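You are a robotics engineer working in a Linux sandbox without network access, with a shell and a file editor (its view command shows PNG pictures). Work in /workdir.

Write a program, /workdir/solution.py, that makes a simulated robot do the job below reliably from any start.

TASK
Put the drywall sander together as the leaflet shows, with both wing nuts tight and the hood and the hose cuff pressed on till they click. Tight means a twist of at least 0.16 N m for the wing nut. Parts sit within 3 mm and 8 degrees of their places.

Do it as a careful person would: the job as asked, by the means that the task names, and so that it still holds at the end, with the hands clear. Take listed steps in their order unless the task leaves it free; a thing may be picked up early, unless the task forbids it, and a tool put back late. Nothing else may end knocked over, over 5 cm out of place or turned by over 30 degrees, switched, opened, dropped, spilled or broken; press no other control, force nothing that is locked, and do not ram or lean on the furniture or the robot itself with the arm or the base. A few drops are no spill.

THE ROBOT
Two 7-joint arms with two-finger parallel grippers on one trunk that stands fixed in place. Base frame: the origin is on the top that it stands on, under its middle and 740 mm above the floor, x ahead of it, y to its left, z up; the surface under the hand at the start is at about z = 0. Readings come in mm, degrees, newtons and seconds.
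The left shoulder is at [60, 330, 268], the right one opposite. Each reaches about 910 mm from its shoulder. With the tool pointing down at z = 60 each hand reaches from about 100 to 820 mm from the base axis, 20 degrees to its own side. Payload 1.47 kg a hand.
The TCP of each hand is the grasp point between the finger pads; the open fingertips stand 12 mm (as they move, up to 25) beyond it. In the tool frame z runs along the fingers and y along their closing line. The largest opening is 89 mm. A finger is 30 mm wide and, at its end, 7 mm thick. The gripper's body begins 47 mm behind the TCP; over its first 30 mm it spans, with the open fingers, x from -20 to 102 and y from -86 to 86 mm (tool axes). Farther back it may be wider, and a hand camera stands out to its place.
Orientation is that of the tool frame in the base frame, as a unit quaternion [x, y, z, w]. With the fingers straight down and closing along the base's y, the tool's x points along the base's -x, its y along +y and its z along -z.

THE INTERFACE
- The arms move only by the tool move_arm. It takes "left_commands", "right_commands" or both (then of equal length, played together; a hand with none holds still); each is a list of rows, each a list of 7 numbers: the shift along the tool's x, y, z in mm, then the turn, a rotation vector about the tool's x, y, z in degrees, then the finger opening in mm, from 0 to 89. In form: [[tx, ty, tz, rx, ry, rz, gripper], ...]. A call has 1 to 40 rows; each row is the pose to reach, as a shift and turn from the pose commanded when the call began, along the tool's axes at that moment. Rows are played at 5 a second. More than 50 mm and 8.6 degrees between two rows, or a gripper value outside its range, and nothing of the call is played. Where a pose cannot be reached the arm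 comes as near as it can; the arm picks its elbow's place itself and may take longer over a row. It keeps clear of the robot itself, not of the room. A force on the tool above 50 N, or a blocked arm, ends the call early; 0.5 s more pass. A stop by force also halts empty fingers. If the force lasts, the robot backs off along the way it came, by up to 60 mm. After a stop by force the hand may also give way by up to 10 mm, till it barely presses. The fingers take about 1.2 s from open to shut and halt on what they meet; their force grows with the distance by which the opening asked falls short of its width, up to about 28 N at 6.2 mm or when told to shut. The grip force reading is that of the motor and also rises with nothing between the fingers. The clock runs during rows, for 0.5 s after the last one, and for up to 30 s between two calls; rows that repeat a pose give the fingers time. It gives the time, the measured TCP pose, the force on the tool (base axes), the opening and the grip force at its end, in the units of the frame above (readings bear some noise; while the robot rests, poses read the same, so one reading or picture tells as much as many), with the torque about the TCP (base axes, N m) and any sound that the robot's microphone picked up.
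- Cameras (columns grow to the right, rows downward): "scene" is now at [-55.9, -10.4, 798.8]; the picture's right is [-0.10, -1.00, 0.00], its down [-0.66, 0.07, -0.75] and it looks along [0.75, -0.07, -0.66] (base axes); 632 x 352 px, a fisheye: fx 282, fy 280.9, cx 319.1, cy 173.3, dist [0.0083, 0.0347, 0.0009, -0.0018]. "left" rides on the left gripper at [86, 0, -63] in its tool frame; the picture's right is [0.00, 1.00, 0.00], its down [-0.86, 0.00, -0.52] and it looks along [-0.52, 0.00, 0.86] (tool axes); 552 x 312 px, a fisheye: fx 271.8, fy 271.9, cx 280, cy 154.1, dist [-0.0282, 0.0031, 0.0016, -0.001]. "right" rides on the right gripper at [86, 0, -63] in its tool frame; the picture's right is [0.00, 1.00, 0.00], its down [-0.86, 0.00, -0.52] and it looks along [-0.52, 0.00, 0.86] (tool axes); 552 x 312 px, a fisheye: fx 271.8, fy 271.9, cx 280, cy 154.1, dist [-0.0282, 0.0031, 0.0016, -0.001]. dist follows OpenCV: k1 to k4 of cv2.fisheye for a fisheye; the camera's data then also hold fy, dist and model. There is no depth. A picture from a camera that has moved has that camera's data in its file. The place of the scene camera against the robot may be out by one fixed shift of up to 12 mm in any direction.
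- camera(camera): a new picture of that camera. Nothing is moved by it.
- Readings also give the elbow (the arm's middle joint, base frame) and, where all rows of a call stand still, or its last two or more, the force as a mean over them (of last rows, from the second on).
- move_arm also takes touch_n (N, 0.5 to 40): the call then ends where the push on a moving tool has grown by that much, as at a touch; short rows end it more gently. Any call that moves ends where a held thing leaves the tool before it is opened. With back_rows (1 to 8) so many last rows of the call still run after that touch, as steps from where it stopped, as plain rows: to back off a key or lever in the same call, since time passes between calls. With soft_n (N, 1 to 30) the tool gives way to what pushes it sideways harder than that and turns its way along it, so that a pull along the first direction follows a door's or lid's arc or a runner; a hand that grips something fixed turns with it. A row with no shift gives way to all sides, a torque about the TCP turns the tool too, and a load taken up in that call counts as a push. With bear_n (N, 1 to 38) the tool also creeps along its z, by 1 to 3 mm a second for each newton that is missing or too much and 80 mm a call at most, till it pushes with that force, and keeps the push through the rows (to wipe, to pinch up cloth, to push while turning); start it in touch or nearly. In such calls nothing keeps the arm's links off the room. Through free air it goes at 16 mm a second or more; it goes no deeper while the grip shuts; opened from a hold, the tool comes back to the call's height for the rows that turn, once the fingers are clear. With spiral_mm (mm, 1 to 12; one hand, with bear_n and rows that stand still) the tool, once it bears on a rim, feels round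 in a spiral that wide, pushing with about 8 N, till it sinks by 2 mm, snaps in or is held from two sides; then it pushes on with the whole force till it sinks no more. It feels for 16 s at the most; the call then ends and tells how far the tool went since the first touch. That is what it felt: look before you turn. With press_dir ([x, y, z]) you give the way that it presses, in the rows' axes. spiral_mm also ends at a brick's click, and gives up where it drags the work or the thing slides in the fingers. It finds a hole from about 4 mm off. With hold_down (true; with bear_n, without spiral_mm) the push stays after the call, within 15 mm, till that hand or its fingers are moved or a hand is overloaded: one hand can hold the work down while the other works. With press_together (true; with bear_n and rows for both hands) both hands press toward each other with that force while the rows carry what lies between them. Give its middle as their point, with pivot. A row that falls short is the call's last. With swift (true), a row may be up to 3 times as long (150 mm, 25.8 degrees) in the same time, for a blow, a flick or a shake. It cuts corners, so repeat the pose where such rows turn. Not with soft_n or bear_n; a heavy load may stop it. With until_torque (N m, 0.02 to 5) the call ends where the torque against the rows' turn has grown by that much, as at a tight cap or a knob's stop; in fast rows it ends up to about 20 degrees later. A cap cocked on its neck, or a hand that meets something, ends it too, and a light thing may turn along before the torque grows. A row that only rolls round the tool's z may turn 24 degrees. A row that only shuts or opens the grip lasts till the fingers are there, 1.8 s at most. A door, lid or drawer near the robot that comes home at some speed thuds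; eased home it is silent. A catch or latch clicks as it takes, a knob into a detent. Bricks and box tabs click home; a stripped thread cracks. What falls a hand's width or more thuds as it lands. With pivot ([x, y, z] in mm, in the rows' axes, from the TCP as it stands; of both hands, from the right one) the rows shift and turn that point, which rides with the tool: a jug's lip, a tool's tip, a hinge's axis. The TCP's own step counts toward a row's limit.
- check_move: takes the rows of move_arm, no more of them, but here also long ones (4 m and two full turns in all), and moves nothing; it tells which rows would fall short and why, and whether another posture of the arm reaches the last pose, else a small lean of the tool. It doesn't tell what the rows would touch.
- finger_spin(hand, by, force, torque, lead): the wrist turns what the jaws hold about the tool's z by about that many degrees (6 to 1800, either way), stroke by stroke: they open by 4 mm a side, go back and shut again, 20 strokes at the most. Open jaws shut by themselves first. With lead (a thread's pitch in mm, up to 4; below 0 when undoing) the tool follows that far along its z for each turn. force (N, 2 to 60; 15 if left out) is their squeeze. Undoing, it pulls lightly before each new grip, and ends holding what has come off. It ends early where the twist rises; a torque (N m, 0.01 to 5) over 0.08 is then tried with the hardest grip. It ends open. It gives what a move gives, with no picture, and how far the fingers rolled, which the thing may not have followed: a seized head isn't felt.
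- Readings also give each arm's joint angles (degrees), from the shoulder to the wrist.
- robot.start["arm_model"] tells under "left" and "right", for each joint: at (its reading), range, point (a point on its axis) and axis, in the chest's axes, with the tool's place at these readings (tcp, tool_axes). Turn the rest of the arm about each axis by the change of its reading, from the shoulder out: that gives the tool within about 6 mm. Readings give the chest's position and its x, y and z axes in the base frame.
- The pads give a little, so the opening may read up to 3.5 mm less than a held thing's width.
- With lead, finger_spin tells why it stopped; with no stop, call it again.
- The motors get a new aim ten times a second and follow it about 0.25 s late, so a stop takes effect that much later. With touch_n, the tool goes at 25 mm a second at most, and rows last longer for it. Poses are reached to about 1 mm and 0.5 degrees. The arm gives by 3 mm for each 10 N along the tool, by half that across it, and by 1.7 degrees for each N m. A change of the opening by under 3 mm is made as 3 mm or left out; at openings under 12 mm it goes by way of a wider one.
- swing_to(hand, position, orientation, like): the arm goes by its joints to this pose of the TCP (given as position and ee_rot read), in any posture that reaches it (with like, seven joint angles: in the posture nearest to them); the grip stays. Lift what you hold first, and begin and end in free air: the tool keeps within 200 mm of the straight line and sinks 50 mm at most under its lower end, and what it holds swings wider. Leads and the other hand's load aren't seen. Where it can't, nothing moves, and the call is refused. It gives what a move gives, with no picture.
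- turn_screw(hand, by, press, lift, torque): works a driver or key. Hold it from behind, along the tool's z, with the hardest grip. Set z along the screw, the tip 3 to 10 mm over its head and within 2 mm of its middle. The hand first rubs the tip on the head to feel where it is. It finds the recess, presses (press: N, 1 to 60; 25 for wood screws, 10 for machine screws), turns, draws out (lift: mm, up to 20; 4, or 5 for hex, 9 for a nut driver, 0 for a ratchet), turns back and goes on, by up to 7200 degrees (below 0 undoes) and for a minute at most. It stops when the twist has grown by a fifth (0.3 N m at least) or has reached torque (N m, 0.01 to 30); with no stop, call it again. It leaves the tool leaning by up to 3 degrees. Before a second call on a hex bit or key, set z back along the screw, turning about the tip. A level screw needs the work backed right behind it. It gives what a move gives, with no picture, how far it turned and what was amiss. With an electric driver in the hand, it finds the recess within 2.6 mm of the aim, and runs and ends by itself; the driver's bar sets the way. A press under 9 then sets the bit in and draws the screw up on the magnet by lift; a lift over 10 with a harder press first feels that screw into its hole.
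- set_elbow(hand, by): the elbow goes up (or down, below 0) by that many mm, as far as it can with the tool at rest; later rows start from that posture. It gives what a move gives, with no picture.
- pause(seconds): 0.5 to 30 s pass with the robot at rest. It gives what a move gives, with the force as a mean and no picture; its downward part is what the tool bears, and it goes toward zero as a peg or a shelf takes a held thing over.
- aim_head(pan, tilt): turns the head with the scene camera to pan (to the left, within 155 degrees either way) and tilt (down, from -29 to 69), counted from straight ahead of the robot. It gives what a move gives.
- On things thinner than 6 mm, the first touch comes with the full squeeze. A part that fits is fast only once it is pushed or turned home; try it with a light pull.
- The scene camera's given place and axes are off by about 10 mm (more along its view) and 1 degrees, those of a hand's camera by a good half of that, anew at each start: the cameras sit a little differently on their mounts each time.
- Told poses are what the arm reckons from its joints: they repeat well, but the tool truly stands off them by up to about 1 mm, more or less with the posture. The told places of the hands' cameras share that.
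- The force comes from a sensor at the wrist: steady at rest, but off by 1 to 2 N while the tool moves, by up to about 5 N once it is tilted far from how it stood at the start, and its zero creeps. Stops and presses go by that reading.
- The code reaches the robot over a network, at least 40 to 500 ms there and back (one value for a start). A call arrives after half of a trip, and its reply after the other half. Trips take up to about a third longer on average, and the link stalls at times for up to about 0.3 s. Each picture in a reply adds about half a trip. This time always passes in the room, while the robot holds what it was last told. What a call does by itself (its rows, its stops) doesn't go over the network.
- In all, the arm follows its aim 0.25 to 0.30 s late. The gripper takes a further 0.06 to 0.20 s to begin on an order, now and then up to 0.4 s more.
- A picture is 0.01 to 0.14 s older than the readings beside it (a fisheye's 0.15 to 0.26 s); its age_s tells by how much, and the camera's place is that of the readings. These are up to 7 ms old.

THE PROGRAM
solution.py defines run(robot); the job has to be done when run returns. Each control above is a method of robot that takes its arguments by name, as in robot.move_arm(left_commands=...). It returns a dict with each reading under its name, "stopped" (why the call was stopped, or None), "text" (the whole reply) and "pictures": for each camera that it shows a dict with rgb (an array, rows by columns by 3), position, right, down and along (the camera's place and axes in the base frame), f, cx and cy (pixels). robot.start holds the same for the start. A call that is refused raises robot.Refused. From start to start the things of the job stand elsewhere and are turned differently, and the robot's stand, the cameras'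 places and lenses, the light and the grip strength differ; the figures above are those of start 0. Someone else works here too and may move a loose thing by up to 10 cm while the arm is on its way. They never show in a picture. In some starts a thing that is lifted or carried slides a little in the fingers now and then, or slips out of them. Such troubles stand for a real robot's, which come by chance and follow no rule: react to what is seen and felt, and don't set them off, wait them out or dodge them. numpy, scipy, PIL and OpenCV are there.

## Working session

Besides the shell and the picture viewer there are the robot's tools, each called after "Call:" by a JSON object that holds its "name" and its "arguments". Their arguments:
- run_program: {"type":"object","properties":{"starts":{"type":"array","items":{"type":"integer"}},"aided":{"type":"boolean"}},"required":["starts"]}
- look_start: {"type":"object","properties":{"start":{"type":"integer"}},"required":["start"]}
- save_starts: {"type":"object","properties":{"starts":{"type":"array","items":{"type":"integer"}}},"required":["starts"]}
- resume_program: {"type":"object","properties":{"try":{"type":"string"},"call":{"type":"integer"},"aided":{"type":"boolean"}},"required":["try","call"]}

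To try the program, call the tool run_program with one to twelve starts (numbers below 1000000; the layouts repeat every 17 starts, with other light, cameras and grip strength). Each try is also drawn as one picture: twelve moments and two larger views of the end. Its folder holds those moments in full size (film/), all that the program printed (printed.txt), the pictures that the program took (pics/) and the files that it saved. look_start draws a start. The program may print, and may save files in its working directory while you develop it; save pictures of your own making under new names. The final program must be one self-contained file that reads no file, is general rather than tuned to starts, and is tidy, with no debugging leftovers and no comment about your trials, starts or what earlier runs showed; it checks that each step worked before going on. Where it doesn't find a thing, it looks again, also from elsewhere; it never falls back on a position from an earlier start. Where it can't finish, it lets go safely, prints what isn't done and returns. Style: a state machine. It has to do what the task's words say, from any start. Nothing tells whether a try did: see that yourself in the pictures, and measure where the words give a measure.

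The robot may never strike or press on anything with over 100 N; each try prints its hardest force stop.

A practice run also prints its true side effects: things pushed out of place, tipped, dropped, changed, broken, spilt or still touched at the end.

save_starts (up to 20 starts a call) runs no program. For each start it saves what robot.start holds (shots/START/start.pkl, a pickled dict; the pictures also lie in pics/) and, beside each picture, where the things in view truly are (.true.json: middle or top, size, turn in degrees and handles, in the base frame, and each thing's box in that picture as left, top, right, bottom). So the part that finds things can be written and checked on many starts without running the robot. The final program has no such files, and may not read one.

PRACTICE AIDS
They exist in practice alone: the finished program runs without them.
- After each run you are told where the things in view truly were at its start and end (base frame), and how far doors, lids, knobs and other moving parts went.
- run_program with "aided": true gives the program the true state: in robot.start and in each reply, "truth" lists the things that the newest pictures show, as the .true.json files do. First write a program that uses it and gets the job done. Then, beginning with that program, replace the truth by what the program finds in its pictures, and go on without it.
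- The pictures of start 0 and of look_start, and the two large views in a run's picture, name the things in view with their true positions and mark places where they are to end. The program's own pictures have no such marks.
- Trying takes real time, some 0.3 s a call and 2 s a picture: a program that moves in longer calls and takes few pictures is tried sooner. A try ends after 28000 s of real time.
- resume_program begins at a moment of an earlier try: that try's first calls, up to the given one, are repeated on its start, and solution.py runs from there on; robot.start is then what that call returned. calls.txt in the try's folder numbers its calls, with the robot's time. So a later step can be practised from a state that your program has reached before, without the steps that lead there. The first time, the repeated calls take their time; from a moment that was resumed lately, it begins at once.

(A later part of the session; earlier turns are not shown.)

```bash
cd /workdir && f() { grep -v "    lower\|    feel\|    weigh" runs/048_start$1/log.txt | cut -c1-200 | awk '/check:/{c++; if(c<=1)print; next}{c=0; print}' ; }; f 47 | sed -n '/\[2[3-9][0-9]s/,$p' | sed -n '1,105p'
```

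```text
[231s c29 #171]     grip 16 -> 26.0 z 33.5 33.5 F [-0.2 -0.1  0. ]
[232s c29 #172]   take width 26.0
[232s c29 #172] FIT
[242s c29 #177]   ledge +0.1
[248s c29 #180]   inserted, depth 18.4
[251s c33 #182] plan l places 4 w 38/54 lean 0 tool [-18.2   0.5   6.6] [ 260.5 -100.    13.5] tilt 90 room 2.5 4s
[263s c33 #184] !! measure: the right arm did not arrive: it fell short
[263s c33 #184] RECOVER
[263s c39 #184] plan none wing nut 5s
[283s c40 #192]    blocked: the right arm has no posture for that pose [  91.8  -34.1  -49.6  159.6  -24.5   64.  -152.7] [ 170.  -190.3  117.4] [ 9.6  1.4 -0. ] 98
[283s c40 #192]    blocked: the right arm has no posture for that pose [  91.8  -34.1  -49.6  159.6  -24.5   64.  -152.7] [ 186.  -210.4  117.4] [-3.6 -9.   0. ] -22
[283s c40 #192]    blocked: the right arm has no posture for that pose [  91.8  -34.1  -49.6  159.6  -24.5   64.  -152.7] [ 187.  -204.   117.4] [ 0.6 -9.6  0. ] 3
[293s c41 #196] measured r wing nut [ 173.2 -205.    13.4] yaw -158.6 tilt 91 err [2.2 0.  0.4] true yaw 17.0 tilt 90 match 0.86
[293s c46 #196] plan none wing nut 5s
[293s c46 #196] MAKE_ROOM
[293s c52 #196] plan l places 4 w 40/56 lean 0 tool [-11.2   0.   11.2] [ 221.8 -110.1   27.9] tilt 94 room 2.5 2s
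[293s c54 #196] plan l places 4 w 40/56 lean 0 tool [-11.2   0.   11.2] [ 221.8 -110.1   27.9] tilt 94 room 2.5 2s
[314s c55 #200]    check: (row 36: the arm would meet the robot's body; short by 3.0 mm and 24.0 degrees; another posture of the arm reaches the last pose)
[334s c58 #225]    blocked: no clear way for the left arm [  30.7   41.4   55.1   87.9  -35.2   69.6 -141. ] [ 230.8 -229.9  154.6] [ 1.  1. -0.] -44
[347s c59 #229] measured l hose cuff [ 214.2 -209.7   25.8] yaw 14.4 tilt 93 err [0.2 1.3 0.8] true yaw 111.0 tilt 91 match 0.84
[347s c60 #229] plan l places 4 w 40/56 lean 0 tool [-11.3   0.   11.3] [ 221.8 -110.1   27.6] tilt 93 room 2.5 2s
[347s c60 #229] PICK
[350s c60 #230]     grip 56 -> 55.9 z 155.8 155.7 F [ 0.3 -0.1  0.5]
[358s c61 #234]   confirm 0.82 [-0.5 -0.2 -0.1]
[364s c61 #236]     grip 30 -> 38.4 z 38.0 38.1 F [ 0.3 -0.1  0.4]
[365s c61 #237]   take width 38.4
[365s c61 #237] RESTAGE
[378s c65 #243] plan l places 4 w 21/37 lean 1 tool [-21.1  -6.5  10.5] [ 222.7 -164.7   13.6] tilt 91 room 2.5 4s
[383s c65 #244]    blocked: the left arm has no posture for that pose [ 54.   12.9  14.6 127.5  -5.2  40.4  92.3] [ 143.7 -154.   100.2] [-14.1  -8.2   0. ] 120
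[389s c66 #250] measured l wing nut [ 171.1 -204.6   13.5] yaw -162.9 tilt 90 err [0.1 0.4 0.5] true yaw 17.0 tilt 90 match 0.8
[389s c68 #250] plan l places 4 w 38/54 lean 0 tool [-16.6   3.7  28. ] [154.6  50.6   3.3] tilt 26 room 2.5 2s
[389s c68 #250] PICK
[393s c68 #251]     grip 54 -> 53.6 z 113.1 112.9 F [ 0.3 -0.1  0.7]
[393s c68 #252]    check: (row 1: the arm would meet the other arm; short by 12.0 mm and 0.0 degrees; another posture of the arm reaches the last pose)
[393s c69 #255]    blocked: no clear way for the left arm [ 60.8  20.   21.9 112.8 -10.3  48.4  66.7] [ 166.  -187.8   75.4] [0. 0. 0.] -73
[393s c69 #255] !! pick: no clear way for the left arm
[393s c69 #255] RECOVER
[396s c73 #256] plan l places 4 w 38/54 lean 0 tool [-18.2   0.5   6.6] [334.9 -71.4  13.5] tilt 90 room 2.5 3s
[407s c74 #263] measured l wing nut [ 108.2 -136.2    7.4] yaw 135.9 tilt 91 err [ 0.2 -0.2 -0.6] true yaw 35.0 tilt 90 match 0.84
[407s c76 #263] plan l places 4 w 38/54 lean 0 tool [-17.    0.8  15.8] [154.6  49.8   3.3] tilt 26 room 2.5 2s
[407s c76 #263] PICK
[412s c76 #264]     grip 54 -> 53.6 z 107.1 107.0 F [0.3 0.  0.2]
[421s c76 #271]   confirm 0.68 [-0.8 -0.1 -0. ]
[428s c76 #274]     grip 28 -> 37.6 z 24.2 24.4 F [ 0.  -0.1  0.8]
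[429s c76 #275]   take width 37.6
[429s c76 #275] RESTAGE
[434s c77 #281] !!    STOP stopped (left hand): the held thing left the tool; the commanded pose is now the measured one
[434s c77 #281] !! restage: the left arm was stopped: stopped (left hand): the held thing left the tool; the commanded pose is now the measured one
[434s c77 #281] RECOVER
[446s c77 #290] SEEK [ 113.  -121.8  158.8] ['wing nut ?']
[460s c78 #301]    check: (row 20: the arm would meet the robot's body; short by 11.0 mm and 4.0 degrees; another posture of the arm reaches the last pose)
[465s c78 #303]    REFUSED swing_to it found no way there; nothing moved [-14. -81.  -9. 153.   3. 107.  34.]
[465s c78 #304]    check: (row 3: the arm would meet the robot's body; short by 11.0 mm and 4.0 degrees; another posture of the arm reaches the last pose)
[466s c78 #307]    REFUSED swing_to it found no way there; nothing moved [-10. -83.  -7. 153.   6. 107.  32.]
[466s c78 #308]    check: (row 2: the arm would meet the robot's body; short by 10.0 mm and 3.0 degrees; another posture of the arm reaches the last pose)
[497s c80 #346]    posture off [ 14.7 -87.9 -23.  148.8 -16.3 112.1 -44.7] [-40.8 -72.7  -6.5 150.4   2.7 105.2 -92.2]
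[497s c80 #346]    REFUSED swing_to it found no way there; nothing moved [ 23. -91. -24. 148. -18. 115. -37.]
[497s c80 #346]    blocked: no clear way for the left arm [-40.8 -72.7  -6.5 150.4   2.7 105.2 -92.2] [172.1 -19.4 304.3] [-19.5  -7.9   0. ] 112
[497s c80 #347]    check: (row 1: the arm would meet the robot's body; short by 36.0 mm and 4.0 degrees; no clear posture reaches the last pose from here; it does with the tool
[514s c93 #367] surveyed; missing [] boards 2
[514s c97 #367] plan l places 4 w 35/51 lean 12 tool [-1.1 -0.  27.2] [375. 275.   0.] tilt 0 room 2.5 4s
[536s c98 #373]    blocked: the left arm has no posture for that pose [-27.9  41.9  -1.7  84.1  -5.4  38.2  19.7] [581.2 742.8 231.7] [ 21.9 -21.9   0. ] -135
[536s c98 #373]    blocked: the left arm has no posture for that pose [-27.9  41.9  -1.7  84.1  -5.4  38.2  19.7] [573.  754.5 231.7] [ 13.1 -28.1   0. ] -155
[536s c98 #373]    blocked: the left arm has no posture for that pose [-27.9  41.9  -1.7  84.1  -5.4  38.2  19.7] [593.  734.6 231.7] [ 28.1 -13.1   0. ] -115
[536s c98 #373]    blocked: the left arm has no posture for that pose [-27.9  41.9  -1.7  84.1  -5.4  38.2  19.7] [569.3 768.4 231.7] [  2.7 -30.9   0. ] -175
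[536s c98 #373]    blocked: the left arm has no posture for that pose [-27.9  41.9  -1.7  84.1  -5.4  38.2  19.7] [606.8 730.9 231.7] [30.9 -2.7  0. ] -95
[536s c98 #373]    blocked: the left arm has no posture for that pose [-27.9  41.9  -1.7  84.1  -5.4  38.2  19.7] [570.5 782.6 231.7] [ -8. -30.   0.] 165
[540s c98 #376]    blocked: the left arm has no posture for that pose [-67.2  51.   32.   52.7   6.6  76.3 -82.9] [660.5 782.6 231.7] [ -8. -30.   0.] 165
[540s c98 #376]    blocked: the left arm has no posture for that pose [-67.2  51.   32.   52.7   6.6  76.3 -82.9] [659.3 768.3 231.7] [  2.8 -30.9   0. ] -175
[540s c99 #376]    blocked: the left arm has no posture for that pose [-67.2  51.   32.   52.7   6.6  76.3 -82.9] [663.  754.5 231.7] [ 13.1 -28.1   0. ] -155
[540s c99 #376]    blocked: the left arm has no posture for that pose [-67.2  51.   32.   52.7   6.6  76.3 -82.9] [671.3 742.8 231.7] [ 22.  -21.9   0. ] -135
[540s c99 #376]    blocked: the left arm has no posture for that pose [-67.2  51.   32.   52.7   6.6  76.3 -82.9] [683.  734.6 231.7] [ 28.1 -13.1   0. ] -115
[540s c99 #376]    blocked: the left arm has no posture for that pose [-67.2  51.   32.   52.7   6.6  76.3 -82.9] [696.9 730.9 231.7] [30.9 -2.7  0. ] -95
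[540s c102 #376] SEEK [655.4 772.   10.5] ['wing nut [808.5 785.1  10.5] yaw 42.3 tilt 0 err [751.5 872.1   3.5] true yaw -121.0 tilt 90']
[547s c103 #382]    blocked: the left arm has no posture for that pose [-40.3  57.   14.5  66.2   2.7  32.8 -31.9] [726.2 767.6 231.7] [ 13.1 -28.1   0. ] -155
[547s c103 #382]    blocked: the left arm has no posture for that pose [-40.3  57.   14.5  66.2   2.7  32.8 -31.9] [734.4 755.8 231.7] [ 22.  -21.9   0. ] -135
[547s c103 #382] SEEK [808.5 785.1  10.5] ['wing nut ?']
[547s c103 #382] !! measure: the wing nut is not where it was seen
[547s c103 #382] RECOVER
[550s c107 #383] plan l places 4 w 21/37 lean 1 tool [-21.   -6.   10.5] [ 219.9 -184.2   13.8] tilt 91 room 2.5 4s
[550s c107 #383]    blocked: no clear way for the left arm [-40.2  51.1  14.3  63.5   2.9  41.2 -30.3] [ 114.8 -189.   100.4] [ -4.2 -15.8   0. ] 165
[550s c108 #383]    blocked: no clear way for the left arm [-40.2  51.1  14.3  63.5   2.9  41.2 -30.3] [ 156.3 -147.3  100.4] [-15.8  -4.3   0. ] 105
[550s c108 #383]    blocked: no clear way for the left arm [-40.2  51.1  14.3  63.5   2.9  41.2 -30.3] [ 176.7 -145.5  100.4] [-16.3   1.4   0. ] 85
[550s c108 #383]    blocked: no clear way for the left arm [-40.2  51.1  14.3  63.5   2.9  41.2 -30.3] [ 196.4 -150.7  100.4] [-14.8   6.9   0. ] 65
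[550s c109 #383]    blocked: no clear way for the left arm [-40.2  51.1  14.3  63.5   2.9  41.2 -30.3] [ 213.1 -162.4  100.4] [-11.6  11.5   0. ] 45
[550s c109 #383]    blocked: no clear way for the left arm [-40.2  51.1  14.3  63.5   2.9  41.2 -30.3] [ 219.9 -237.8  100.4] [ 9.3 13.4 -0. ] -35
[550s c109 #383]    blocked: no clear way for the left arm [-40.2  51.1  14.3  63.5   2.9  41.2 -30.3] [ 224.9 -179.2  100.4] [-6.9 14.8  0. ] 25
[550s c109 #383]    blocked: no clear way for the left arm [-40.2  51.1  14.3  63.5   2.9  41.2 -30.3] [ 228.5 -219.2  100.4] [ 4.2 15.8 -0. ] -15
[550s c110 #383]    blocked: no clear way for the left arm [-40.2  51.1  14.3  63.5   2.9  41.2 -30.3] [ 230.2 -198.9  100.4] [-1.4 16.3  0. ] 5
[550s c110 #383]    blocked: no clear way for the left arm [-40.2  51.1  14.3  63.5   2.9  41.2 -30.3] [ 178.1 -128.8   86.3] [-28.2   2.4   0. ] 85
[571s c111 #392]    blocked: the right arm has no posture for that pose [ 22.3 -41.3  49.9 164.2  23.5  62.3 129.8] [ 186.4 -202.5  117.4] [ 1.  -9.6  0. ] 6
[573s c111 #395] measured r wing nut [ 172.4 -205.4   13.5] yaw -150.7 tilt 93 err [ 1.4 -0.4  0.5] true yaw 17.0 tilt 90 match 0.9
[573s c130 #395] plan l places 4 w 21/32 lean 3 tool [-21.   -5.1  10.4] [ 220.4 -184.4   14.1] tilt 93 room 0.8 19s
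[573s c130 #395] PICK
[603s c131 #400]     grip 32 -> 31.6 z 304.1 304.0 F [ 0.7 -0.1  0.5]
[614s c131 #409]   confirm 0.96 [-2.   0.8 -0. ]
[621s c131 #412]     grip 11 -> 17.7 z 32.0 33.3 F [0.6 0.8 2.8]
[622s c131 #413]   take width 17.7
[622s c131 #413] RESTAGE
[637s c132 #426] measured l wing nut [ 225.6 -171.4   13.4] yaw 139.1 tilt 92 err [-0.4  0.6  0.4] true yaw -50.0 tilt 90 match 0.93
[637s c135 #426] plan l places 4 w 38/54 lean 0 tool [-16.7   3.5  13.4] [153.9  97.6   3.3] tilt 26 room 2.5 2s
[637s c135 #426] PICK
[642s c135 #427]     grip 54 -> 54.1 z 112.9 113.0 F [0.5 0.2 0.4]
[643s c135 #430]   confirm 0.62 [-0.1  0.4 -0. ]
[650s c135 #433]     grip 28 -> 37.2 z 30.5 30.6 F [ 0.6 -0.2  0.4]
```

```bash
cd /workdir && f() { grep -v "    lower\|    feel\|    weigh" runs/048_start$1/log.txt | cut -c1-200 | awk '/check:|blocked:/{c++; if(c<=2)print; next}{c=0; print}' ; }; f 47 | sed -n '/\[650s/,$p'; cat src/50_eyes.py
```

```text
[650s c135 #433]     grip 28 -> 37.2 z 30.5 30.6 F [ 0.6 -0.2  0.4]
[652s c135 #434]   take width 37.2
[652s c135 #434] RESTAGE
[675s c136 #448] measured l wing nut [151.1 100.2  10.5] yaw 165.8 tilt 0 err [ 0.1  1.2 -0.5] true yaw -14.0 tilt 0 match 0.74
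[675s c138 #448] plan l seats 11 w 3/19 lean 0 tool [ 0.  0. 39.] room 2.5 2s
[675s c138 #448] PICK
[679s c139 #451]    blocked: no clear way for the left arm [-68.9  84.  113.3 131.3 -44.5 100.1 -80.4] [305.9 160.8 208.2] [-8.9  0.2  0. ] 88
[686s c140 #454] plate l plate [305.4 172.6  17. ] yaw 113.1 tilt 0 err [-0.6  0.6  0. ] true yaw 113.0 tilt 0 match 0.88
[688s c140 #455]     grip 19 -> 19.2 z 207.9 207.7 F [ 0.6 -0.4  0.5]
[688s c142 #455]    blocked: no clear way for the left arm [-83.9  68.7 128.5 152.2 -48.9  78.6  13.2] [151.1 100.3  84. ] [-0.   0.1  0. ] 76
[688s c142 #455] !! pick: no clear way for the left arm
[688s c142 #455] RECOVER
[688s c144 #455] plan l seats 11 w 3/19 lean 0 tool [ 0.  0. 39.] room 2.5 2s
[694s c144 #456]    blocked: the left arm has no posture for that pose [-83.9  68.7 128.5 152.2 -49.   78.6  13.2] [163.  157.8  97.3] [-16.    3.3   0. ] 78
[694s c144 #456]    blocked: the left arm has no posture for that pose [-83.9  68.7 128.5 152.2 -49.   78.6  13.2] [182.  150.3  97.3] [-13.9   8.6   0. ] 58
[700s c145 #462] measured l wing nut [151.8  99.8  10.5] yaw 166.2 tilt 0 err [ 0.8  0.8 -0.5] true yaw -14.0 tilt 0 match 0.72
[700s c147 #462] plan l seats 11 w 3/19 lean 0 tool [ 0.  0. 39.] room 2.5 2s
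[700s c147 #462] PICK
[704s c148 #465]    blocked: no clear way for the left arm [ -54.4   80.2  111.1  122.1  -45.   109.4 -102.9] [299.4 162.8 208.2] [-7.6  4.7  0. ] 58
[704s c149 #465]    blocked: no clear way for the left arm [ -54.4   80.2  111.1  122.1  -45.   109.4 -102.9] [300.  182.6 208.2] [ 7.8  4.2 -0. ] -62
[711s c152 #468] plate l plate [305.9 172.2  17. ] yaw 113.1 tilt 0 err [-0.1  0.2  0. ] true yaw 113.0 tilt 0 match 0.87
[713s c152 #469]     grip 19 -> 18.4 z 207.6 207.5 F [ 0.3 -0.2  0.4]
[713s c154 #469]    blocked: no clear way for the left arm [ -55.6   86.2  123.6  139.4  -53.3  113.3 -124.1] [151.9  99.8  84. ] [-0.   0.1  0. ] -104
[713s c154 #469] !! pick: no clear way for the left arm
[713s c154 #469] RECOVER
[765s c156 #508]    posture off [ 22.9 -52.8  28.8 146.6  33.9  65.  -32.7] [  1.1 -64.7  38.4 144.2  49.7  79.4 -46.6]
[775s c168 #524] surveyed; missing [] boards 2
[775s c173 #524] plan l places 4 w 35/51 lean 7 tool [-16.3   0.1  -2. ] [333.5 -72.6  19.7] tilt 123 room 0.8 5s
[794s c173 #527]    blocked: the left arm has no posture for that pose [-42.2  37.5  12.   92.7 -18.   35.5  24.9] [634.  743.2 106.6] [-0.1 -0.3  0. ] 165
[794s c173 #527]    blocked: the left arm has no posture for that pose [-42.2  37.5  12.   92.7 -18.   35.5  24.9] [659.9 702.7 106.6] [ 0.3 -0.1  0. ] -100
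[796s c174 #530] SEEK [665.5 734.8   7. ] ['wing nut ?']
[796s c174 #530] !! measure: the wing nut is not where it was seen
[796s c174 #530] !! not done: wing nut, wing nut, dust grid, hood, suction ring, hose cuff
[803s c174 #533] !! cpu 174 swings 45 slid-plate bar:1 bar:1
# ---------------------------------------------------------------- looking round

SURVEY_VIEWS = ((68, 340), (35, 430), (35, 300), (-5, 310), (-45, 300))
CLEAR_MATCH = 0.42
MOST_MOUNT_ERROR = (25.0, 2.8)


def view_pose(at, yaw, elevation, distance, off_centre=0.0):
    """The tool pose whose camera sees a point from this elevation and distance, so far off its axis."""
    tool = tool_pose((0, 0, 0), yaw, 59 - elevation + off_centre)
    sight = (spin(z=yaw) @ spin(y=elevation))[:3, 0]
    return shift(*(np.asarray(at) - distance * sight - apply(tool, CAMERA_ON_TOOL[:3, 3]))) @ tool


def views(at, yaws, elevations, distances, off_centre=0.0):
    return [view_pose(at, yaw, elevation, distance, off_centre)
            for distance in distances for elevation in elevations for yaw in yaws]


def yaws_round(arm):
    """Yaws all round, the nearest to the hand's own first."""
    return tool_angles(arm.commanded)[1] + np.array(sorted(range(-180, 180, 20), key=abs))


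class Eyes:
    """Takes pictures with the hands' cameras and keeps the room up to date."""

    def __init__(self, cell):
        self.cell, self.room, self.plate = cell, cell.room, cell.room.plate

    def look(self, arm, poses):
        """A picture from the first of these poses that the arm can reach."""
        arm.other.park()
        arm.grip(WIDE_OPEN)
        arm.travel_to_any(poses, rest=1)
        return arm.picture()

    def hiding(self, but=None):
        """The known things, whose image must not be taken for another's; a coloured part shows against the plate."""
        things = [thing for thing in self.room.things
                  if thing.place is not None and thing is not but and thing.shape not in (BOARD, RIM, OVERHEAD)]
        if but and but.shape not in (NUT, GRID) and (but.place is None or self.room.ground(but.middle) == PLATE_TOP):
            pale = [self.plate] + [part for part in self.room.fitted() if part.shape is GRID]
            return [thing for thing in things if thing not in pale]
        return things

    def sweep(self, scatter):
        """Pictures of the whole table from above; scatter varies the points of view."""
        pictures = []
        for arm in self.cell.arms[::-1]:
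            for inward, reach in SURVEY_VIEWS:
                bearing = -arm.side * inward
                at = arm.chain.shoulder + reach * spin(z=bearing)[:3, 0] + self.cell.dice.uniform(-scatter, scatter, 3)
                yaws = bearing + np.array([180, 150, 210, 100, 260])
                with contextlib.suppress(Blocked):
                    pictures.append(self.look(arm, views(at * (1, 1, 0), yaws, (80, 70), [400])))
        if not pictures:
            raise Setback("no view of the table")
        return pictures

    def survey(self, scatter=0):
        """Finds the leaflet and the plate, calibrates the cameras on the plate, then finds the rest."""
        pictures = self.sweep(scatter)
        mosaic = Mosaic(pictures)
        if not self.room.all(LEAFLET):
            place = mosaic.find_leaflet(self.hiding())
            if place is None:
                raise Setback("the leaflet was not found")
            self.room.things.append(Thing(LEAFLET, place))
        self.find_plate(mosaic)
        for arm in self.cell.arms:
            if not arm.calibrated:
                self.calibrate(arm, [picture for picture in pictures if picture.arm is arm], scatter)
        mosaic = Mosaic(pictures)
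        self.room.things = [thing for thing in self.room.things if thing.shape not in (BOARD, RIM)]
        for _ in range(2):
            place = mosaic.find_board(self.hiding() + self.room.all(BOARD))
            if place is not None:
                self.room.things += [Thing(BOARD, place), Thing(RIM, place)]
        for part in self.room.loose():
            part.place = None
        self.find_missing(mosaic)

    def find_plate(self, mosaic):
        place = mosaic.find(PLATE, self.room, [thing for thing in self.hiding() if thing.shape not in PARTS + (PLATE,)])
        if place is not None:
            flipped = self.plate.place is not None and place[:3, 0] @ self.plate.place[:3, 0] < 0
            self.room.move_plate(place @ spin(z=180 * flipped))
        elif not self.room.fitted():
            raise Setback("the plate was not found")

    def find_missing(self, mosaic):
        """Looks for the parts whose place is unknown: beside the plate first, then on it too."""
        for on_plate, part in itertools.product((False, True), self.room.loose()):
            if part.place is None:
                part.place = mosaic.find(part.shape, self.room, self.hiding(but=part if on_plate else None))

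    def calibrate(self, arm, pictures, scatter):
        """Works out how the camera sits on the hand, from the plate's holes seen from all round."""
        bearing = heading(self.plate.middle - arm.chain.shoulder) + self.cell.dice.uniform(-scatter, scatter)
        for turn, elevation, distance in ((50, 80, 240), (120, 62, 200), (240, 70, 215), (310, 58, 200)):
            yaws = bearing + turn + np.array([0, 15, -15, 30, -30])
            with contextlib.suppress(Blocked):
                pictures.append(self.look(arm, views(self.plate.middle, yaws, [elevation], [distance, distance + 50])))
        for _ in range(2):
            fit = fit_holes(pictures, self.plate.place, calibrate=True)
            if fit is None or np.any(np.greater(gap(np.eye(4), fit[1]), MOST_MOUNT_ERROR)):
                arm.mount, arm.calibrated = np.eye(4), False
                raise Setback(f"the {arm.name} camera could not be calibrated")
            arm.mount, arm.calibrated = fit[1], True
            self.room.move_plate(fit[0])

    def close_pictures(self, arm, thing):
        """Near pictures of a thing: from straight above, and aslant from another side."""
        distances = 130 + 0.8 * thing.shape.radius + thing.shape.half[2] + np.array([15, 75, 150])
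        off_centre = 14 - thing.shape.radius / 15
        pictures = [self.look(arm, views(thing.middle, yaws_round(arm), (88, 100, 75), distances, off_centre))]
        yaws = tool_angles(arm.commanded)[1] + np.array([60, -60, 90, -90, 35, -35])
        beside = [arm.commanded @ shift(y=y) for y in (70, -70, 45, -45)]
        with contextlib.suppress(Blocked):
            pictures.append(self.look(arm, views(thing.middle, yaws, (72, 62), distances[:2], off_centre) + beside))
        return pictures

    def measure(self, arm, part):
        """Measures a loose part from near by; looks farther round if it is not where it was."""
        for _ in range(3):
            last = part.middle
            pictures = self.close_pictures(arm, part)
            looks = [(picture, picture.open_view(self.hiding(but=part))) for picture in pictures]
            sighting = locate(part.shape, last, 25, self.room.ground(last), looks, guess=part.place)
            if sighting.match > CLEAR_MATCH:
                part.place = self.room.grounded(part.shape, sighting.place)
                if np.linalg.norm(part.middle - last) < 30:
                    return self.review(arm, pictures, part)
            else:
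                part.place = None
                self.seek(arm, last)
                if part.place is None:
                    break
        part.place = None
        raise Setback(f"the {part.shape.name} is not where it was seen")

    def review(self, arm, pictures, part):
        """Makes sure that a part's neighbours still lie where they were seen."""
        gone = [other for other in self.room.loose() if other is not part and other.place is not None
                and np.linalg.norm(other.middle - part.middle) < 130 and self.is_gone(other, pictures)]
        if gone:
            for other in gone:
                other.place = None
            self.seek(arm, part.middle)

    def is_gone(self, thing, pictures):
        """Whether pictures show the place of a thing without the thing in it."""
        chart = Chart(thing.middle, (1.6 * thing.shape.radius,) * 2, min(40 / thing.shape.radius, 1.5))
        covered = seen = whole = 0
        for picture in pictures:
            pixels, inside = chart.pixels(picture), chart.shadow(thing.shape.solids, thing.place, picture.eye)
            view = inside * sample(picture.open_view(self.hiding(but=thing)), pixels)
            covered += np.sum(view * sample(picture.masks[thing.shape.mask], pixels))
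            seen, whole = seen + view.sum(), max(whole, inside.sum())
        return seen > 0.4 * whole and covered < (0.3 if thing.shape in (NUT, RING) else 0.68) * seen

    def confirm(self, arm, part):
        """Makes sure, from just above it, that a part still lies where it was measured."""
        picture = arm.picture()
        looks = [(picture, picture.open_view(self.hiding(but=part)))]
        sighting = refine(part.shape, part.place, looks, leeway(part.shape, part.place), reaches=(12, 7, 4, 2.5))
        if sighting.match < CLEAR_MATCH:
            nearby = locate(part.shape, part.middle, 40, self.room.ground(part.middle), looks)
            sighting = nearby if nearby.match > sighting.match + 0.25 else sighting
        moved = np.linalg.norm(apply(sighting.place, part.shape.middle) - part.middle)
        if self.is_gone(part, [picture]) or (sighting.match > CLEAR_MATCH and moved > 4):
            raise Setback(f"the {part.shape.name} has been moved")

    def seek(self, arm, near):
        """Looks for the missing parts round a point."""
        pictures = []
        for offset in both(45):
            poses = views((near[0] + offset, near[1], 0), yaws_round(arm), (90, 75), (330, 400))
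            with contextlib.suppress(Blocked):
                pictures.append(self.look(arm, poses))
        if pictures:
            self.find_missing(Mosaic(pictures))

    def measure_plate(self, arm):
        """Measures the plate from near by: by its holes, else by its outline, or by the hood once that is on."""
        for _ in range(2):
            hood = next((part for part in self.room.fitted() if part.shape is HOOD), None)
            base = hood or self.plate
            pictures = self.close_pictures(arm, base)
            covers = [part for part in self.room.fitted() if part.shape in (RING, CUFF)]
            covers += [thing for thing in self.hiding() if thing is not self.plate and thing.seat is None]
            looks = [(picture, picture.open_view(covers)) for picture in pictures]
            sighting = refine(base.shape, base.place, looks, leeway(base.shape, base.place), reaches=(14, 7, 4, 2.5, 2.5))
            if sighting.match > 0.3:
                place = sighting.place @ inverse(hood.seat) if hood else sighting.place
                place = shift(*place[:2, 3]) @ spin(z=heading(place[:3, 0]))
                bare = all(part.shape in (BAR, NUT) for part in self.room.fitted())
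                fit = fit_holes(pictures, place) if bare else None
                self.room.move_plate(fit[0] if fit else place)
                return pictures
            self.survey(scatter=30)
        raise Setback("the plate could not be measured")
```

```bash
cd /workdir && cat src/25_vision.py
```

```text
# ---------------------------------------------------------------- seeing

BEHIND_WORK = 70.0


def ramp(value, zero, one):
    return np.clip((value - zero) / (one - zero), 0, 1).astype(np.float32)


def sample(image, pixels):
    pixels = np.asarray(pixels, np.float32)
    return cv2.remap(image, pixels[..., 0], pixels[..., 1], cv2.INTER_LINEAR, borderValue=0)


def soften(image, sigma):
    small = cv2.resize(image, None, fx=1 / 8, fy=1 / 8, interpolation=cv2.INTER_AREA)
    return cv2.resize(cv2.GaussianBlur(small, (0, 0), sigma / 8), image.shape[::-1])


def filled(mask):
    """A mask without its holes."""
    solid = np.zeros(mask.shape, np.uint8)
    rims, _ = cv2.findContours((mask > 0.5).astype(np.uint8), cv2.RETR_EXTERNAL, cv2.CHAIN_APPROX_SIMPLE)
    cv2.drawContours(solid, [rim for rim in rims if cv2.contourArea(rim) < 0.15 * mask.size], -1, 1, -1)
    return np.maximum(mask, cv2.erode(solid, np.ones((3, 3))))


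class Picture:
    """A hand camera's picture, with its geometry and its colour masks."""

    def __init__(self, data, arm):
        self.data, self.arm = data, arm
        self.tool, self.opening = arm.tool, arm.width
        axes = np.array([data["right"], data["down"], data["along"]], float).T
        self.told = inverse(self.tool) @ pose(Rotation.from_matrix(axes).as_matrix(), data["position"])
        self.rgb = np.asarray(data["rgb"], np.float32)
        self.size = self.rgb.shape[1::-1]
        self.lit = cv2.erode((cv2.blur(self.rgb.max(2), (5, 5)) > 6).astype(np.uint8), np.ones((7, 7)))
        self.masks = self.colour_masks()

    def colour_masks(self):
        """Soft masks, judged against the tan of the table so that a colour cast drops out."""
        red, green, blue = np.moveaxis(np.log(cv2.GaussianBlur(self.rgb, (0, 0), 0.7) + 6), 2, 0)
        warmth, redness = red - blue, red - green
        tan = (warmth > 0.25) & (warmth < 0.9) & (redness > 0.1 * warmth) & (redness < 0.6 * warmth) & (green > 4)
        if tan.sum() < 500:
            tan = self.lit > 0
        warmth, redness = warmth - np.median(warmth[tan]), redness - np.median(redness[tan])
        light = green - np.median(green[tan])
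        table = ((np.abs(warmth) < 0.12) & (np.abs(redness) < 0.12) & (self.lit > 0)).astype(np.float32)
        self.light = light - soften(light * table, 40) / (soften(table, 40) + 0.02)
        masks = {"blue": ramp(warmth, -0.8, -1.3), "red": filled(ramp(redness, 0.3, 0.7))}
        plain = (1 - ramp(warmth, -0.8, -1.1)) * (1 - masks["red"]) * self.lit
        black = ramp(self.light, -0.35, -0.6) * ramp(self.light + 2.5 * warmth, -0.7, -1.1)
        masks["black"] = filled(black * plain)
        masks["untanned"] = ramp(warmth, -0.13, -0.31)
        masks["grey"] = masks["untanned"] * plain
        masks["white"] = masks["grey"] * ramp(self.light, -0.45, -0.2)
        masks["slats"] = filled(cv2.morphologyEx(masks["white"], cv2.MORPH_CLOSE, np.ones((3, 3))))
        masks["hood"] = np.maximum(ramp(warmth, -0.7, -1.1), black)
        masks["paper"] = (masks["untanned"] + masks["white"]) / 2
        masks["steel"] = masks["grey"] * ramp(warmth, -0.31, -0.41)
        wood = np.clip(cv2.GaussianBlur(redness, (0, 0), 0.8), -0.03, 0.1)
        ridges = cv2.morphologyEx(wood, cv2.MORPH_TOPHAT, np.ones((11, 11)))
        masks["rim"] = ramp(ridges, 0.015, 0.06) * (1 - masks["red"])
        grooves = cv2.morphologyEx(self.light, cv2.MORPH_BLACKHAT, np.ones((9, 9)))
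        masks["rim face"] = cv2.GaussianBlur(ramp(grooves, 0, 0.8) * masks["rim"], (0, 0), 1.2)
        return masks

    def camera(self, mount=None):
        mount = self.arm.mount if mount is None else mount
        return self.tool @ pose(mount[:3, :3] @ self.told[:3, :3], self.told[:3, 3] + mount[:3, 3])

    @property
    def eye(self):
        return self.camera()[:3, 3]

    def project(self, points, mount=None):
        x, y, z = np.moveaxis(apply(inverse(self.camera(mount)), points), -1, 0)
        off = np.hypot(x, y) + 1e-9
        angle = np.minimum(np.arctan2(off, z), 1.5)
        bent = angle * np.polyval([*self.data["dist"][::-1], 1], angle ** 2) / off
        return np.stack([self.data["cx"] + self.data["f"] * bent * x, self.data["cy"] + self.data["fy"] * bent * y], -1)

    def open_view(self, hidden=()):
        """Where the picture is not covered by the fingers or by the things named."""
        view = self.lit.copy()
        covers = [(self.tool, solid) for solid in finger_solids(self.opening)]
        for place, solid in covers + [(thing.place, solid) for thing in hidden for solid in thing.shape.solids]:
            corners = apply(place, solid.corners)
            if apply(inverse(self.camera()), corners)[:, 2].max() > 20:
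                pixels = self.project(np.vstack([corners, (corners + np.roll(corners, 1, 0)) / 2]))
                cv2.fillConvexPoly(view, cv2.convexHull(pixels.round().astype(np.int32)), 0)
        margin = 5 if self.arm.calibrated else 25
        return cv2.erode(view, np.ones((margin, margin))).astype(np.float32)

    def shows(self, point, margin=20):
        pixel = self.project(point)
        return np.all(pixel > margin) and np.all(pixel < np.array(self.size) - margin)


class Chart:
    """A level plane as a raster, onto which pictures and outlines are cast."""

    def __init__(self, middle, half, scale, yaw=0.0):
        self.frame, self.scale = shift(*middle) @ spin(z=yaw), scale
        self.reach = np.ceil(np.array(half, float) * scale).astype(int)
        self.shape = tuple(2 * self.reach[::-1] + 1)

    def points(self, cells):
        flat = (np.asarray(cells, float) - self.reach) / self.scale
        return apply(self.frame, np.concatenate([flat, np.zeros(flat.shape[:-1] + (1,))], -1))

    def cells(self, points, eye=None):
        """Where points fall on the chart, straight down or as seen from an eye."""
        local = apply(inverse(self.frame), points)
        if eye is not None:
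            eye = apply(inverse(self.frame), eye)
            local = eye + (local - eye) * eye[2] / np.maximum(eye[2] - local[..., 2:], 0.1 * eye[2])
        return local[..., :2] * self.scale + self.reach

    def grid(self):
        return self.points(np.moveaxis(np.indices(self.shape)[::-1], 0, -1))

    def pixels(self, picture):
        return picture.project(self.grid()).astype(np.float32)

    def shadow(self, solids, place, eye=None):
        image = np.zeros(self.shape, np.uint8)
        for solid in solids:
            hull = cv2.convexHull((self.cells(apply(place, solid.corners), eye) * 16).astype(np.int32))
            cv2.fillConvexPoly(image, hull, 1, shift=4)
        return image


def contour(solids, place, picture, spacing):
    """Points on a shape's outline as a picture sees it (in the shape's frame), with outward normals."""
    eye = picture.eye
    corners = [apply(place, solid.corners) for solid in solids]
    along = np.vstack(corners).mean(0) - eye
    along /= np.linalg.norm(along)
    right = np.cross(picture.camera()[:3, 1], along)
    axes = np.array([right, np.cross(along, right)]) / np.linalg.norm(right)

    def flat(points):
        return (points - eye) @ axes.T / np.maximum((points - eye) @ along, 1)[:, None]

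    rims = [points[cv2.convexHull(flat(points).astype(np.float32), returnPoints=False)[:, 0]] for points in corners]
    found, ahead = [], []
    for rim in rims:
        loop = np.vstack([rim, rim[:1]])
        run = np.r_[0, np.cumsum(np.linalg.norm(np.diff(flat(loop), axis=0), axis=1))]
        marks = np.arange(0.3, run[-1] * np.linalg.norm(rim.mean(0) - eye) / spacing)
        marks *= spacing / np.linalg.norm(rim.mean(0) - eye)
        here, next_ = (np.stack([np.interp(marks + d, run, loop[:, k]) for k in range(3)], 1) for d in (0, 1e-4))
        keep = np.ones(len(here), bool)
        for other in rims:
            if other is not rim:
                a = flat(other)
                edge = np.roll(a, -1, 0) - a
                offset = flat(here)[:, None] - a
                side = (edge[:, 0] * offset[..., 1] - edge[:, 1] * offset[..., 0]) / np.linalg.norm(edge, axis=1)
                keep &= side.min(1) < -0.003
        found.append(here[keep])
        ahead.append(next_[keep])
    found, ahead = np.vstack(found), np.vstack(ahead)
    tangent = picture.project(ahead) - picture.project(found)
    tangent /= np.linalg.norm(tangent, axis=1, keepdims=True) + 1e-12
    return apply(inverse(place), found), np.c_[tangent[:, 1], -tangent[:, 0]]


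def edge_search(picture, mask, view, pixels, normals, reach):
    """How far along each normal a thing ends, how clean that edge is (0 to 1), and whether it is in view."""
    def profile(image, steps):
        return sample(image, pixels[:, None] + steps[..., None] * normals[:, None])

    steps = np.arange(-reach - 3, reach + 3.1, 0.5)
    total = np.c_[np.zeros(len(pixels)), np.cumsum(profile(picture.masks[mask], steps), 1)]
    drop = (2 * total[:, 6:-6] - total[:, :-12] - total[:, 12:]) / 6
    places = steps[5:-6] + 0.25
    offset = places[(drop - 0.25 * (places / reach) ** 2).argmax(1)]
    across = np.arange(-2.5, 2.6, 0.5)
    for _ in range(2):
        colours = profile(picture.rgb, offset[:, None] + across)
        inside, outside = colours[:, :2].mean(1, keepdims=True), colours[:, -2:].mean(1, keepdims=True)
        contrast = np.sum((inside - outside) ** 2, -1)
        share = np.sum((colours - outside) * (inside - outside), -1) / (contrast + 1)
        offset = offset + np.clip(np.sum(np.clip(share[:, 1:-1], 0, 1) - 0.5, 1) / 2, -1, 1)
    ends = offset[:, None] + (-2.5, 2.5)
    inner, outer = profile(picture.masks[mask], ends).T
    visible = profile(view, ends).min(1) > 0.99
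    return offset, np.clip(inner - outer, 0, 1) * ramp(contrast[:, 0], 30, 150) * visible, visible


class Sighting:
    """A pose fitted to pictures; `match` is the share of the outline that lies on clean edges."""

    def __init__(self, place, match):
        self.place, self.match = place, match


def refine(shape, place, looks, spread, reaches=(7, 4, 2.5, 2.5), mask=None):
    """Fits a shape's outline to (picture, open view) pairs.

    spread: how far the pose may stray, as x, y, z and three turns in the shape's own axes.
    """
    start = place
    spacing = max(shape.radius / 25, 1.2)

    def posed(x):
        return shift(*x[:3]) @ start @ about(shape.middle, spin(*x[3:6]))

    x, match = np.zeros(6 + len(looks)), 0.0
    weights = 1 / np.r_[spread, np.full(len(looks), 0.3)]
    for reach in reaches:
        edges, good, seen = [], 0, 0
        for index, (picture, view) in enumerate(looks):
            points, normals = contour(shape.solids, posed(x), picture, spacing)
            if not len(points):
                return Sighting(start, 0.0)
            pixels = picture.project(apply(posed(x), points))
            offset, clean, visible = edge_search(picture, mask or shape.mask, view, pixels, normals, reach)
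            edges.append((picture, points, normals, pixels + offset[:, None] * normals, clean * (clean > 0.3)))
            good += np.sum((clean > 0.4) & (np.abs(offset) < 1.2))
            seen += max(visible.sum(), 0.4 * len(points))
        match = good / max(seen, 1)

        def misfit(x):
            place = posed(x)
            return np.concatenate([
                (np.sum((target - picture.project(apply(place, points))) * normals, 1) + x[6 + index]) * clean
                for index, (picture, points, normals, target, clean) in enumerate(edges)])

        for _ in range(3):
            error = misfit(x)
            slope = np.array([misfit(x + 0.01 * unit) - error for unit in np.eye(len(x))]).T / 0.01
            trust = 0.3 / (1 + (error / (0.3 * reach)) ** 2)
            x -= np.linalg.solve(slope.T @ (trust[:, None] * slope) + np.diag(weights ** 2),
                                 slope.T @ (trust * error) + weights ** 2 * x)
    return Sighting(posed(x), match)


def search(shape, near, reach, ground, looks):
    """Tries a shape in each way of resting and at each yaw round a point; the likeliest poses first."""
    scale = min(40 / shape.radius, 1.6)
    size = 1.5 * shape.radius + 0.6 * shape.corners[:, 2].max() + 8
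    middle = (near[0], near[1], ground)
    small, large = Chart(middle, (size, size), scale), Chart(middle, (size + reach, size + reach), scale)
    votes = []
    for picture, view in looks:
        pixels = large.pixels(picture)
        votes.append(sample((2 * picture.masks[shape.mask] - 1) * view, pixels))
    band = np.ones((9, 9), np.uint8)
    found = []
    for rest, yaws in shape.rests:
        tried = []
        for yaw in yaws:
            place = shape.resting(spin(z=yaw) @ rest, near, ground)
            score = 0
            for (picture, _), vote in zip(looks, votes):
                inside = small.shadow(shape.solids, place, picture.eye)
                template = (2.0 * inside - cv2.dilate(inside, band)).astype(np.float32)
                score = score + cv2.matchTemplate(vote, template, cv2.TM_CCORR) / max(np.abs(template).sum(), 1)
            _, best, _, cell = cv2.minMaxLoc(score)
            tried.append((best, shift(*(np.array(cell) - large.reach + small.reach) / scale) @ place))
        scores = np.array([score for score, _ in tried])
        found += [tried[i] for i in np.flatnonzero(scores >= np.maximum(np.roll(scores, 1), np.roll(scores, -1)))]
    found.sort(key=lambda item: -item[0])
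    return [place for score, place in found[:4] if score >= found[0][0] - 0.15 * len(looks)]


def leeway(shape, place, height=0.3, tilt=0.5):
    """The spread for a shape that rests on level ground; a wing nut on its side may also rock."""
    rocking = 10 * UP if shape is NUT and place[2, 2] < 0.7 else 0
    return [20, 20, height, *(15 * np.abs(place[2, :3]) + tilt + rocking)]


def locate(shape, near, reach, ground, looks, guess=None):
    """The best sighting of a shape round a point: resting on the ground, or else propped on something."""
    places = ([] if guess is None else [guess]) + search(shape, near, reach, ground, looks)
    best = max((refine(shape, place, looks, leeway(shape, place)) for place in places), key=lambda s: s.match)
    if best.match < 0.8 and len(looks) > 1 and shape is not PLATE:
        for place in [best.place] + places[:2]:
            propped = refine(shape, place, looks, leeway(shape, place, 5, 12), reaches=(10, 7, 4, 2.5, 2.5))
            if propped.match > best.match + 0.12:
                best = propped
    return best


def best_looks(pictures, point, radius, hidden, count=2):
    """The pictures that show a place most steeply and most freely, with their open views."""
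    disc = point + radius * np.array([(x, y, 0) for x in (-0.7, 0, 0.7) for y in (-0.7, 0, 0.7)])

    def worth(picture):
        sight = picture.eye - point
        return sample(picture.open_view(), picture.project(disc)[None]).mean() ** 2 * sight[2] / (sight @ sight) ** 1.5

    return [(picture, picture.open_view(hidden)) for picture in sorted(pictures, key=worth, reverse=True)[:count]]


def rim_line(inset, count):
    """Points round a board, so far in from its edge."""
    return outline_of(np.array(BOARD_HALF) - inset, count)


def climb(score, place):
    """The level pose near a given one that scores highest, and its score."""
    def posed(x):
        return shift(*x[:2]) @ place @ spin(z=x[2] / 2)

    simplex = np.vstack([np.zeros(3), 2 * np.eye(3)])
    fit = minimize(lambda x: -score(posed(x)), np.zeros(3), method="Nelder-Mead",
                   options={"initial_simplex": simplex, "xatol": 0.05})
    return posed(fit.x), -fit.fun


def refine_board(place, pictures):
    """A board's pose from the dark upright faces of its rim."""
    outward = np.repeat([(0, 1, 0), (-1, 0, 0), (0, -1, 0), (1, 0, 0)], 30, 0)
    points = np.vstack([rim_line(0, 30), rim_line(RIM_WIDTH, 30)]) + (BOARD_FLOOR + BOARD_RIM) / 2 * UP
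    facing = []
    for picture in pictures:
        sight = apply(inverse(place), picture.eye) - points
        front = np.sum(sight * np.vstack([outward, -outward]), 1) / np.linalg.norm(sight, axis=1)
        facing.append(ramp(front, 0.05, 0.3) * sample(picture.open_view(), picture.project(apply(place, points))[None])[0])

    def score(trial):
        return sum(sample(picture.masks["rim face"], picture.project(apply(trial, points))[None])[0] @ weights
                   for picture, weights in zip(pictures, facing)) - 0.02 * np.sum((trial - place)[:2, 3] ** 2)

    return climb(score, place)[0]


class Mosaic(Chart):
    """The table from straight above, pieced together from pictures."""

    def __init__(self, pictures):
        eyes = np.array([picture.eye[:2] for picture in pictures])
        super().__init__((*(eyes.min(0) + eyes.max(0)) / 2, 10), np.ptp(eyes, axis=0) / 2 + 260, 0.6)
        self.pictures, self.maps = pictures, [self.pixels(picture) for picture in pictures]
        sights = (picture.eye - self.grid() for picture in pictures)
        self.weights = [((sight[..., 2] / np.linalg.norm(sight, axis=-1)) ** 12).astype(np.float32) for sight in sights]

    def blend(self, mask, hidden):
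        total, weight = 0, 2e-3
        for picture, pixels, steep in zip(self.pictures, self.maps, self.weights):
            share = steep * sample(picture.open_view(hidden), pixels)
            total, weight = total + share * sample(picture.masks[mask], pixels), weight + share
        return total / weight

    def blobs(self, shape, mask, hidden):
        """Middles and half lengths of the patches of a mask that have about a shape's size."""
        patches = (self.blend(mask, hidden) > 0.45).astype(np.uint8)
        for thing in hidden:
            patches[cv2.dilate(self.shadow(thing.shape.solids, thing.place), np.ones((5, 5))) > 0] = 0
        _, _, stats, centres = cv2.connectedComponentsWithStats(patches)
        share = stats[:, cv2.CC_STAT_AREA] / self.scale ** 2 / (4 * shape.half[0] * shape.half[1])
        middles = self.points(centres)
        return [(middles[i], stats[i, 2:4].max() / self.scale / 2) for i in np.argsort(np.abs(np.log(share)))
                if i and 0.2 < share[i] < 6 and middles[i, 0] > BEHIND_WORK]

    def find(self, shape, room, hidden):
        """The likeliest pose of a shape among what is not yet accounted for, if there is one."""
        best = Sighting(None, 0.28)
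        for mask in {NUT: ("steel", "grey"), PLATE: ("steel",)}.get(shape, (shape.mask,)):
            for near, size in self.blobs(shape, mask, hidden)[:5]:
                looks = best_looks(self.pictures, near, shape.radius, hidden)
                ground = 0 if shape is PLATE else room.ground(near)
                sighting = locate(shape, near, 15 + np.clip(size - shape.half.min(), 0, 90), ground, looks)
                best = max(best, sighting, key=lambda s: s.match)
                if best.match > 0.7:
                    return best.place
        return best.place

    def overlay(self, image, stencil, yaws):
        """Lays weighted points (x, y, weight) over an image where they sum highest: the pose and that sum."""
        points = stencil * (1, 1, 0)
        small = Chart((0, 0, 0), (np.linalg.norm(points, axis=1).max() + 2,) * 2, self.scale)
        image = cv2.GaussianBlur(image, (0, 0), 1.2)
        padded = cv2.copyMakeBorder(image, *[small.reach[0]] * 4, cv2.BORDER_CONSTANT)
        tried = []
        for yaw in yaws:
            template = np.zeros(small.shape, np.float32)
            cells = small.cells(apply(spin(z=yaw), points)).round().astype(int)
            np.add.at(template, (cells[:, 1], cells[:, 0]), stencil[:, 2])
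            _, score, _, cell = cv2.minMaxLoc(cv2.matchTemplate(padded, template, cv2.TM_CCORR))
            tried.append((score, shift(*self.points(cell)[:2]) @ spin(z=yaw)))
        return climb(lambda place: sample(image, self.cells(apply(place, points))[None])[0] @ stencil[:, 2],
                     max(tried, key=lambda item: item[0])[1])

    def find_leaflet(self, hidden):
        """The leaflet by its foot: paper behind a straight edge, bare table before it and beside it."""
        def patch(xs, ys, weight):
            return [(x, y, weight / len(xs) / len(ys)) for x in xs for y in ys]

        along, beyond = range(-204, 205, 6), [side * y for side in both(1) for y in (218, 224, 236, 250)]
        stencil = (patch((3, 7), along, 0.5) + patch((15, 30, 50, 80), along, 0.5)
                   + patch((-3, -7, -15), along, -0.8) + patch((-4, 4, 12), beyond, -0.4))
        foot, score = self.overlay(self.blend("paper", hidden), np.array(stencil), range(-30, 31, 3))
        return foot @ spin(y=LEAFLET_LEAN) if score > 0.5 else None

    def find_board(self, hidden):
        """A board by the reddish line of its rim."""
        stencil = np.vstack([rim_line(inset, 60) + weight / 240 * UP for inset, weight in ((3, 1), (-9, -0.5), (15, -0.5))])
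        place, score = self.overlay(self.blend("rim", hidden), stencil, range(0, 180, 3))
        if score < 0.15:
            return None
        return refine_board(place, [picture for picture, _ in best_looks(self.pictures, place[:3, 3], 150, (), 4)])


def find_holes(picture, plate):
    """Pixels of the plate's ten dark holes, as (hole index, pixel) pairs."""
    chart = Chart(apply(plate, (0, 0, PLATE_TOP)), (99, 51), 3.0, heading(plate[:3, 0]))
    pixels = chart.pixels(picture)
    light, view = sample(picture.light, pixels), sample(picture.open_view(), pixels)
    radius = np.hypot(*np.mgrid[-24:25, -24:25]) / chart.scale
    disc, rim = radius < 4, (radius > 6) & (radius < 7.5)
    darkness = cv2.filter2D(light, -1, rim / rim.sum() - disc / disc.sum()) * (cv2.erode(view, np.ones((41, 41))) > 0.99)
    expected = chart.cells(apply(plate, PLATE_HOLES)).round().astype(int)
    loose = cv2.dilate(darkness, np.ones((13, 13)))
    reach = 36 if picture.arm.calibrated else 63
    total = sum(loose[v - reach:v + reach + 1, u - reach:u + reach + 1] for u, v in expected)
    offset = np.array(cv2.minMaxLoc(cv2.GaussianBlur(total, (0, 0), 3))[3]) - reach
    holes = []
    for index, (u, v) in enumerate(expected + offset):
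        _, best, _, cell = cv2.minMaxLoc(darkness[v - 14:v + 15, u - 14:u + 15])
        u, v = np.array(cell) + (u - 14, v - 14)
        patch = np.exp(light[v - 24:v + 25, u - 24:u + 25])
        if best > 0.3 and patch.shape == disc.shape:
            inside, outside = np.median(patch[disc]), np.median(patch[rim])
            weight = ramp(patch, 0.7 * outside + 0.3 * inside, 0.3 * outside + 0.7 * inside) * (radius < 7)
            if abs(weight.sum() / chart.scale ** 2 / (np.pi * 25) - 1) < 0.25 and weight[rim].mean() < 0.1:
                moments = cv2.moments(weight)
                centre = np.array([moments["m10"], moments["m01"]]) / moments["m00"] + (u - 24, v - 24)
                holes.append((index, picture.project(chart.points(centre))))
    return holes


def fit_holes(pictures, plate, calibrate=False):
    """The plate's pose from its holes, and with `calibrate` the camera's place on the hand too."""
    seen = [(picture, holes) for picture in pictures for holes in [find_holes(picture, plate)] if len(holes) >= 5]
    fewest = 3 if calibrate else 1
    if len(seen) < fewest:
        return None

    def unpack(x):
        mount = shift(*x[3:6]) @ spin(*x[6:9]) if calibrate else None
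        return shift(*x[:2]) @ plate @ spin(z=x[2]), mount

    def misfit(x):
        place, mount = unpack(x)
        errors = [picture.project(apply(place, PLATE_HOLES[[i for i, _ in holes]]), mount) - [p for _, p in holes]
                  for picture, holes in seen]
        return np.r_[np.concatenate(errors).ravel(), x[3:6] / 12, x[6:9] / 1.0]

    while True:
        fit = least_squares(misfit, np.zeros(9 if calibrate else 3), loss="soft_l1", f_scale=0.7)
        errors = [np.sqrt(np.mean(part ** 2))
                  for part in np.split(fit.fun, np.cumsum([2 * len(holes) for _, holes in seen]))[:-1]]
        if max(errors) < 1.5:
            return unpack(fit.x)
        del seen[np.argmax(errors)]
        if len(seen) < fewest:
            return None
```

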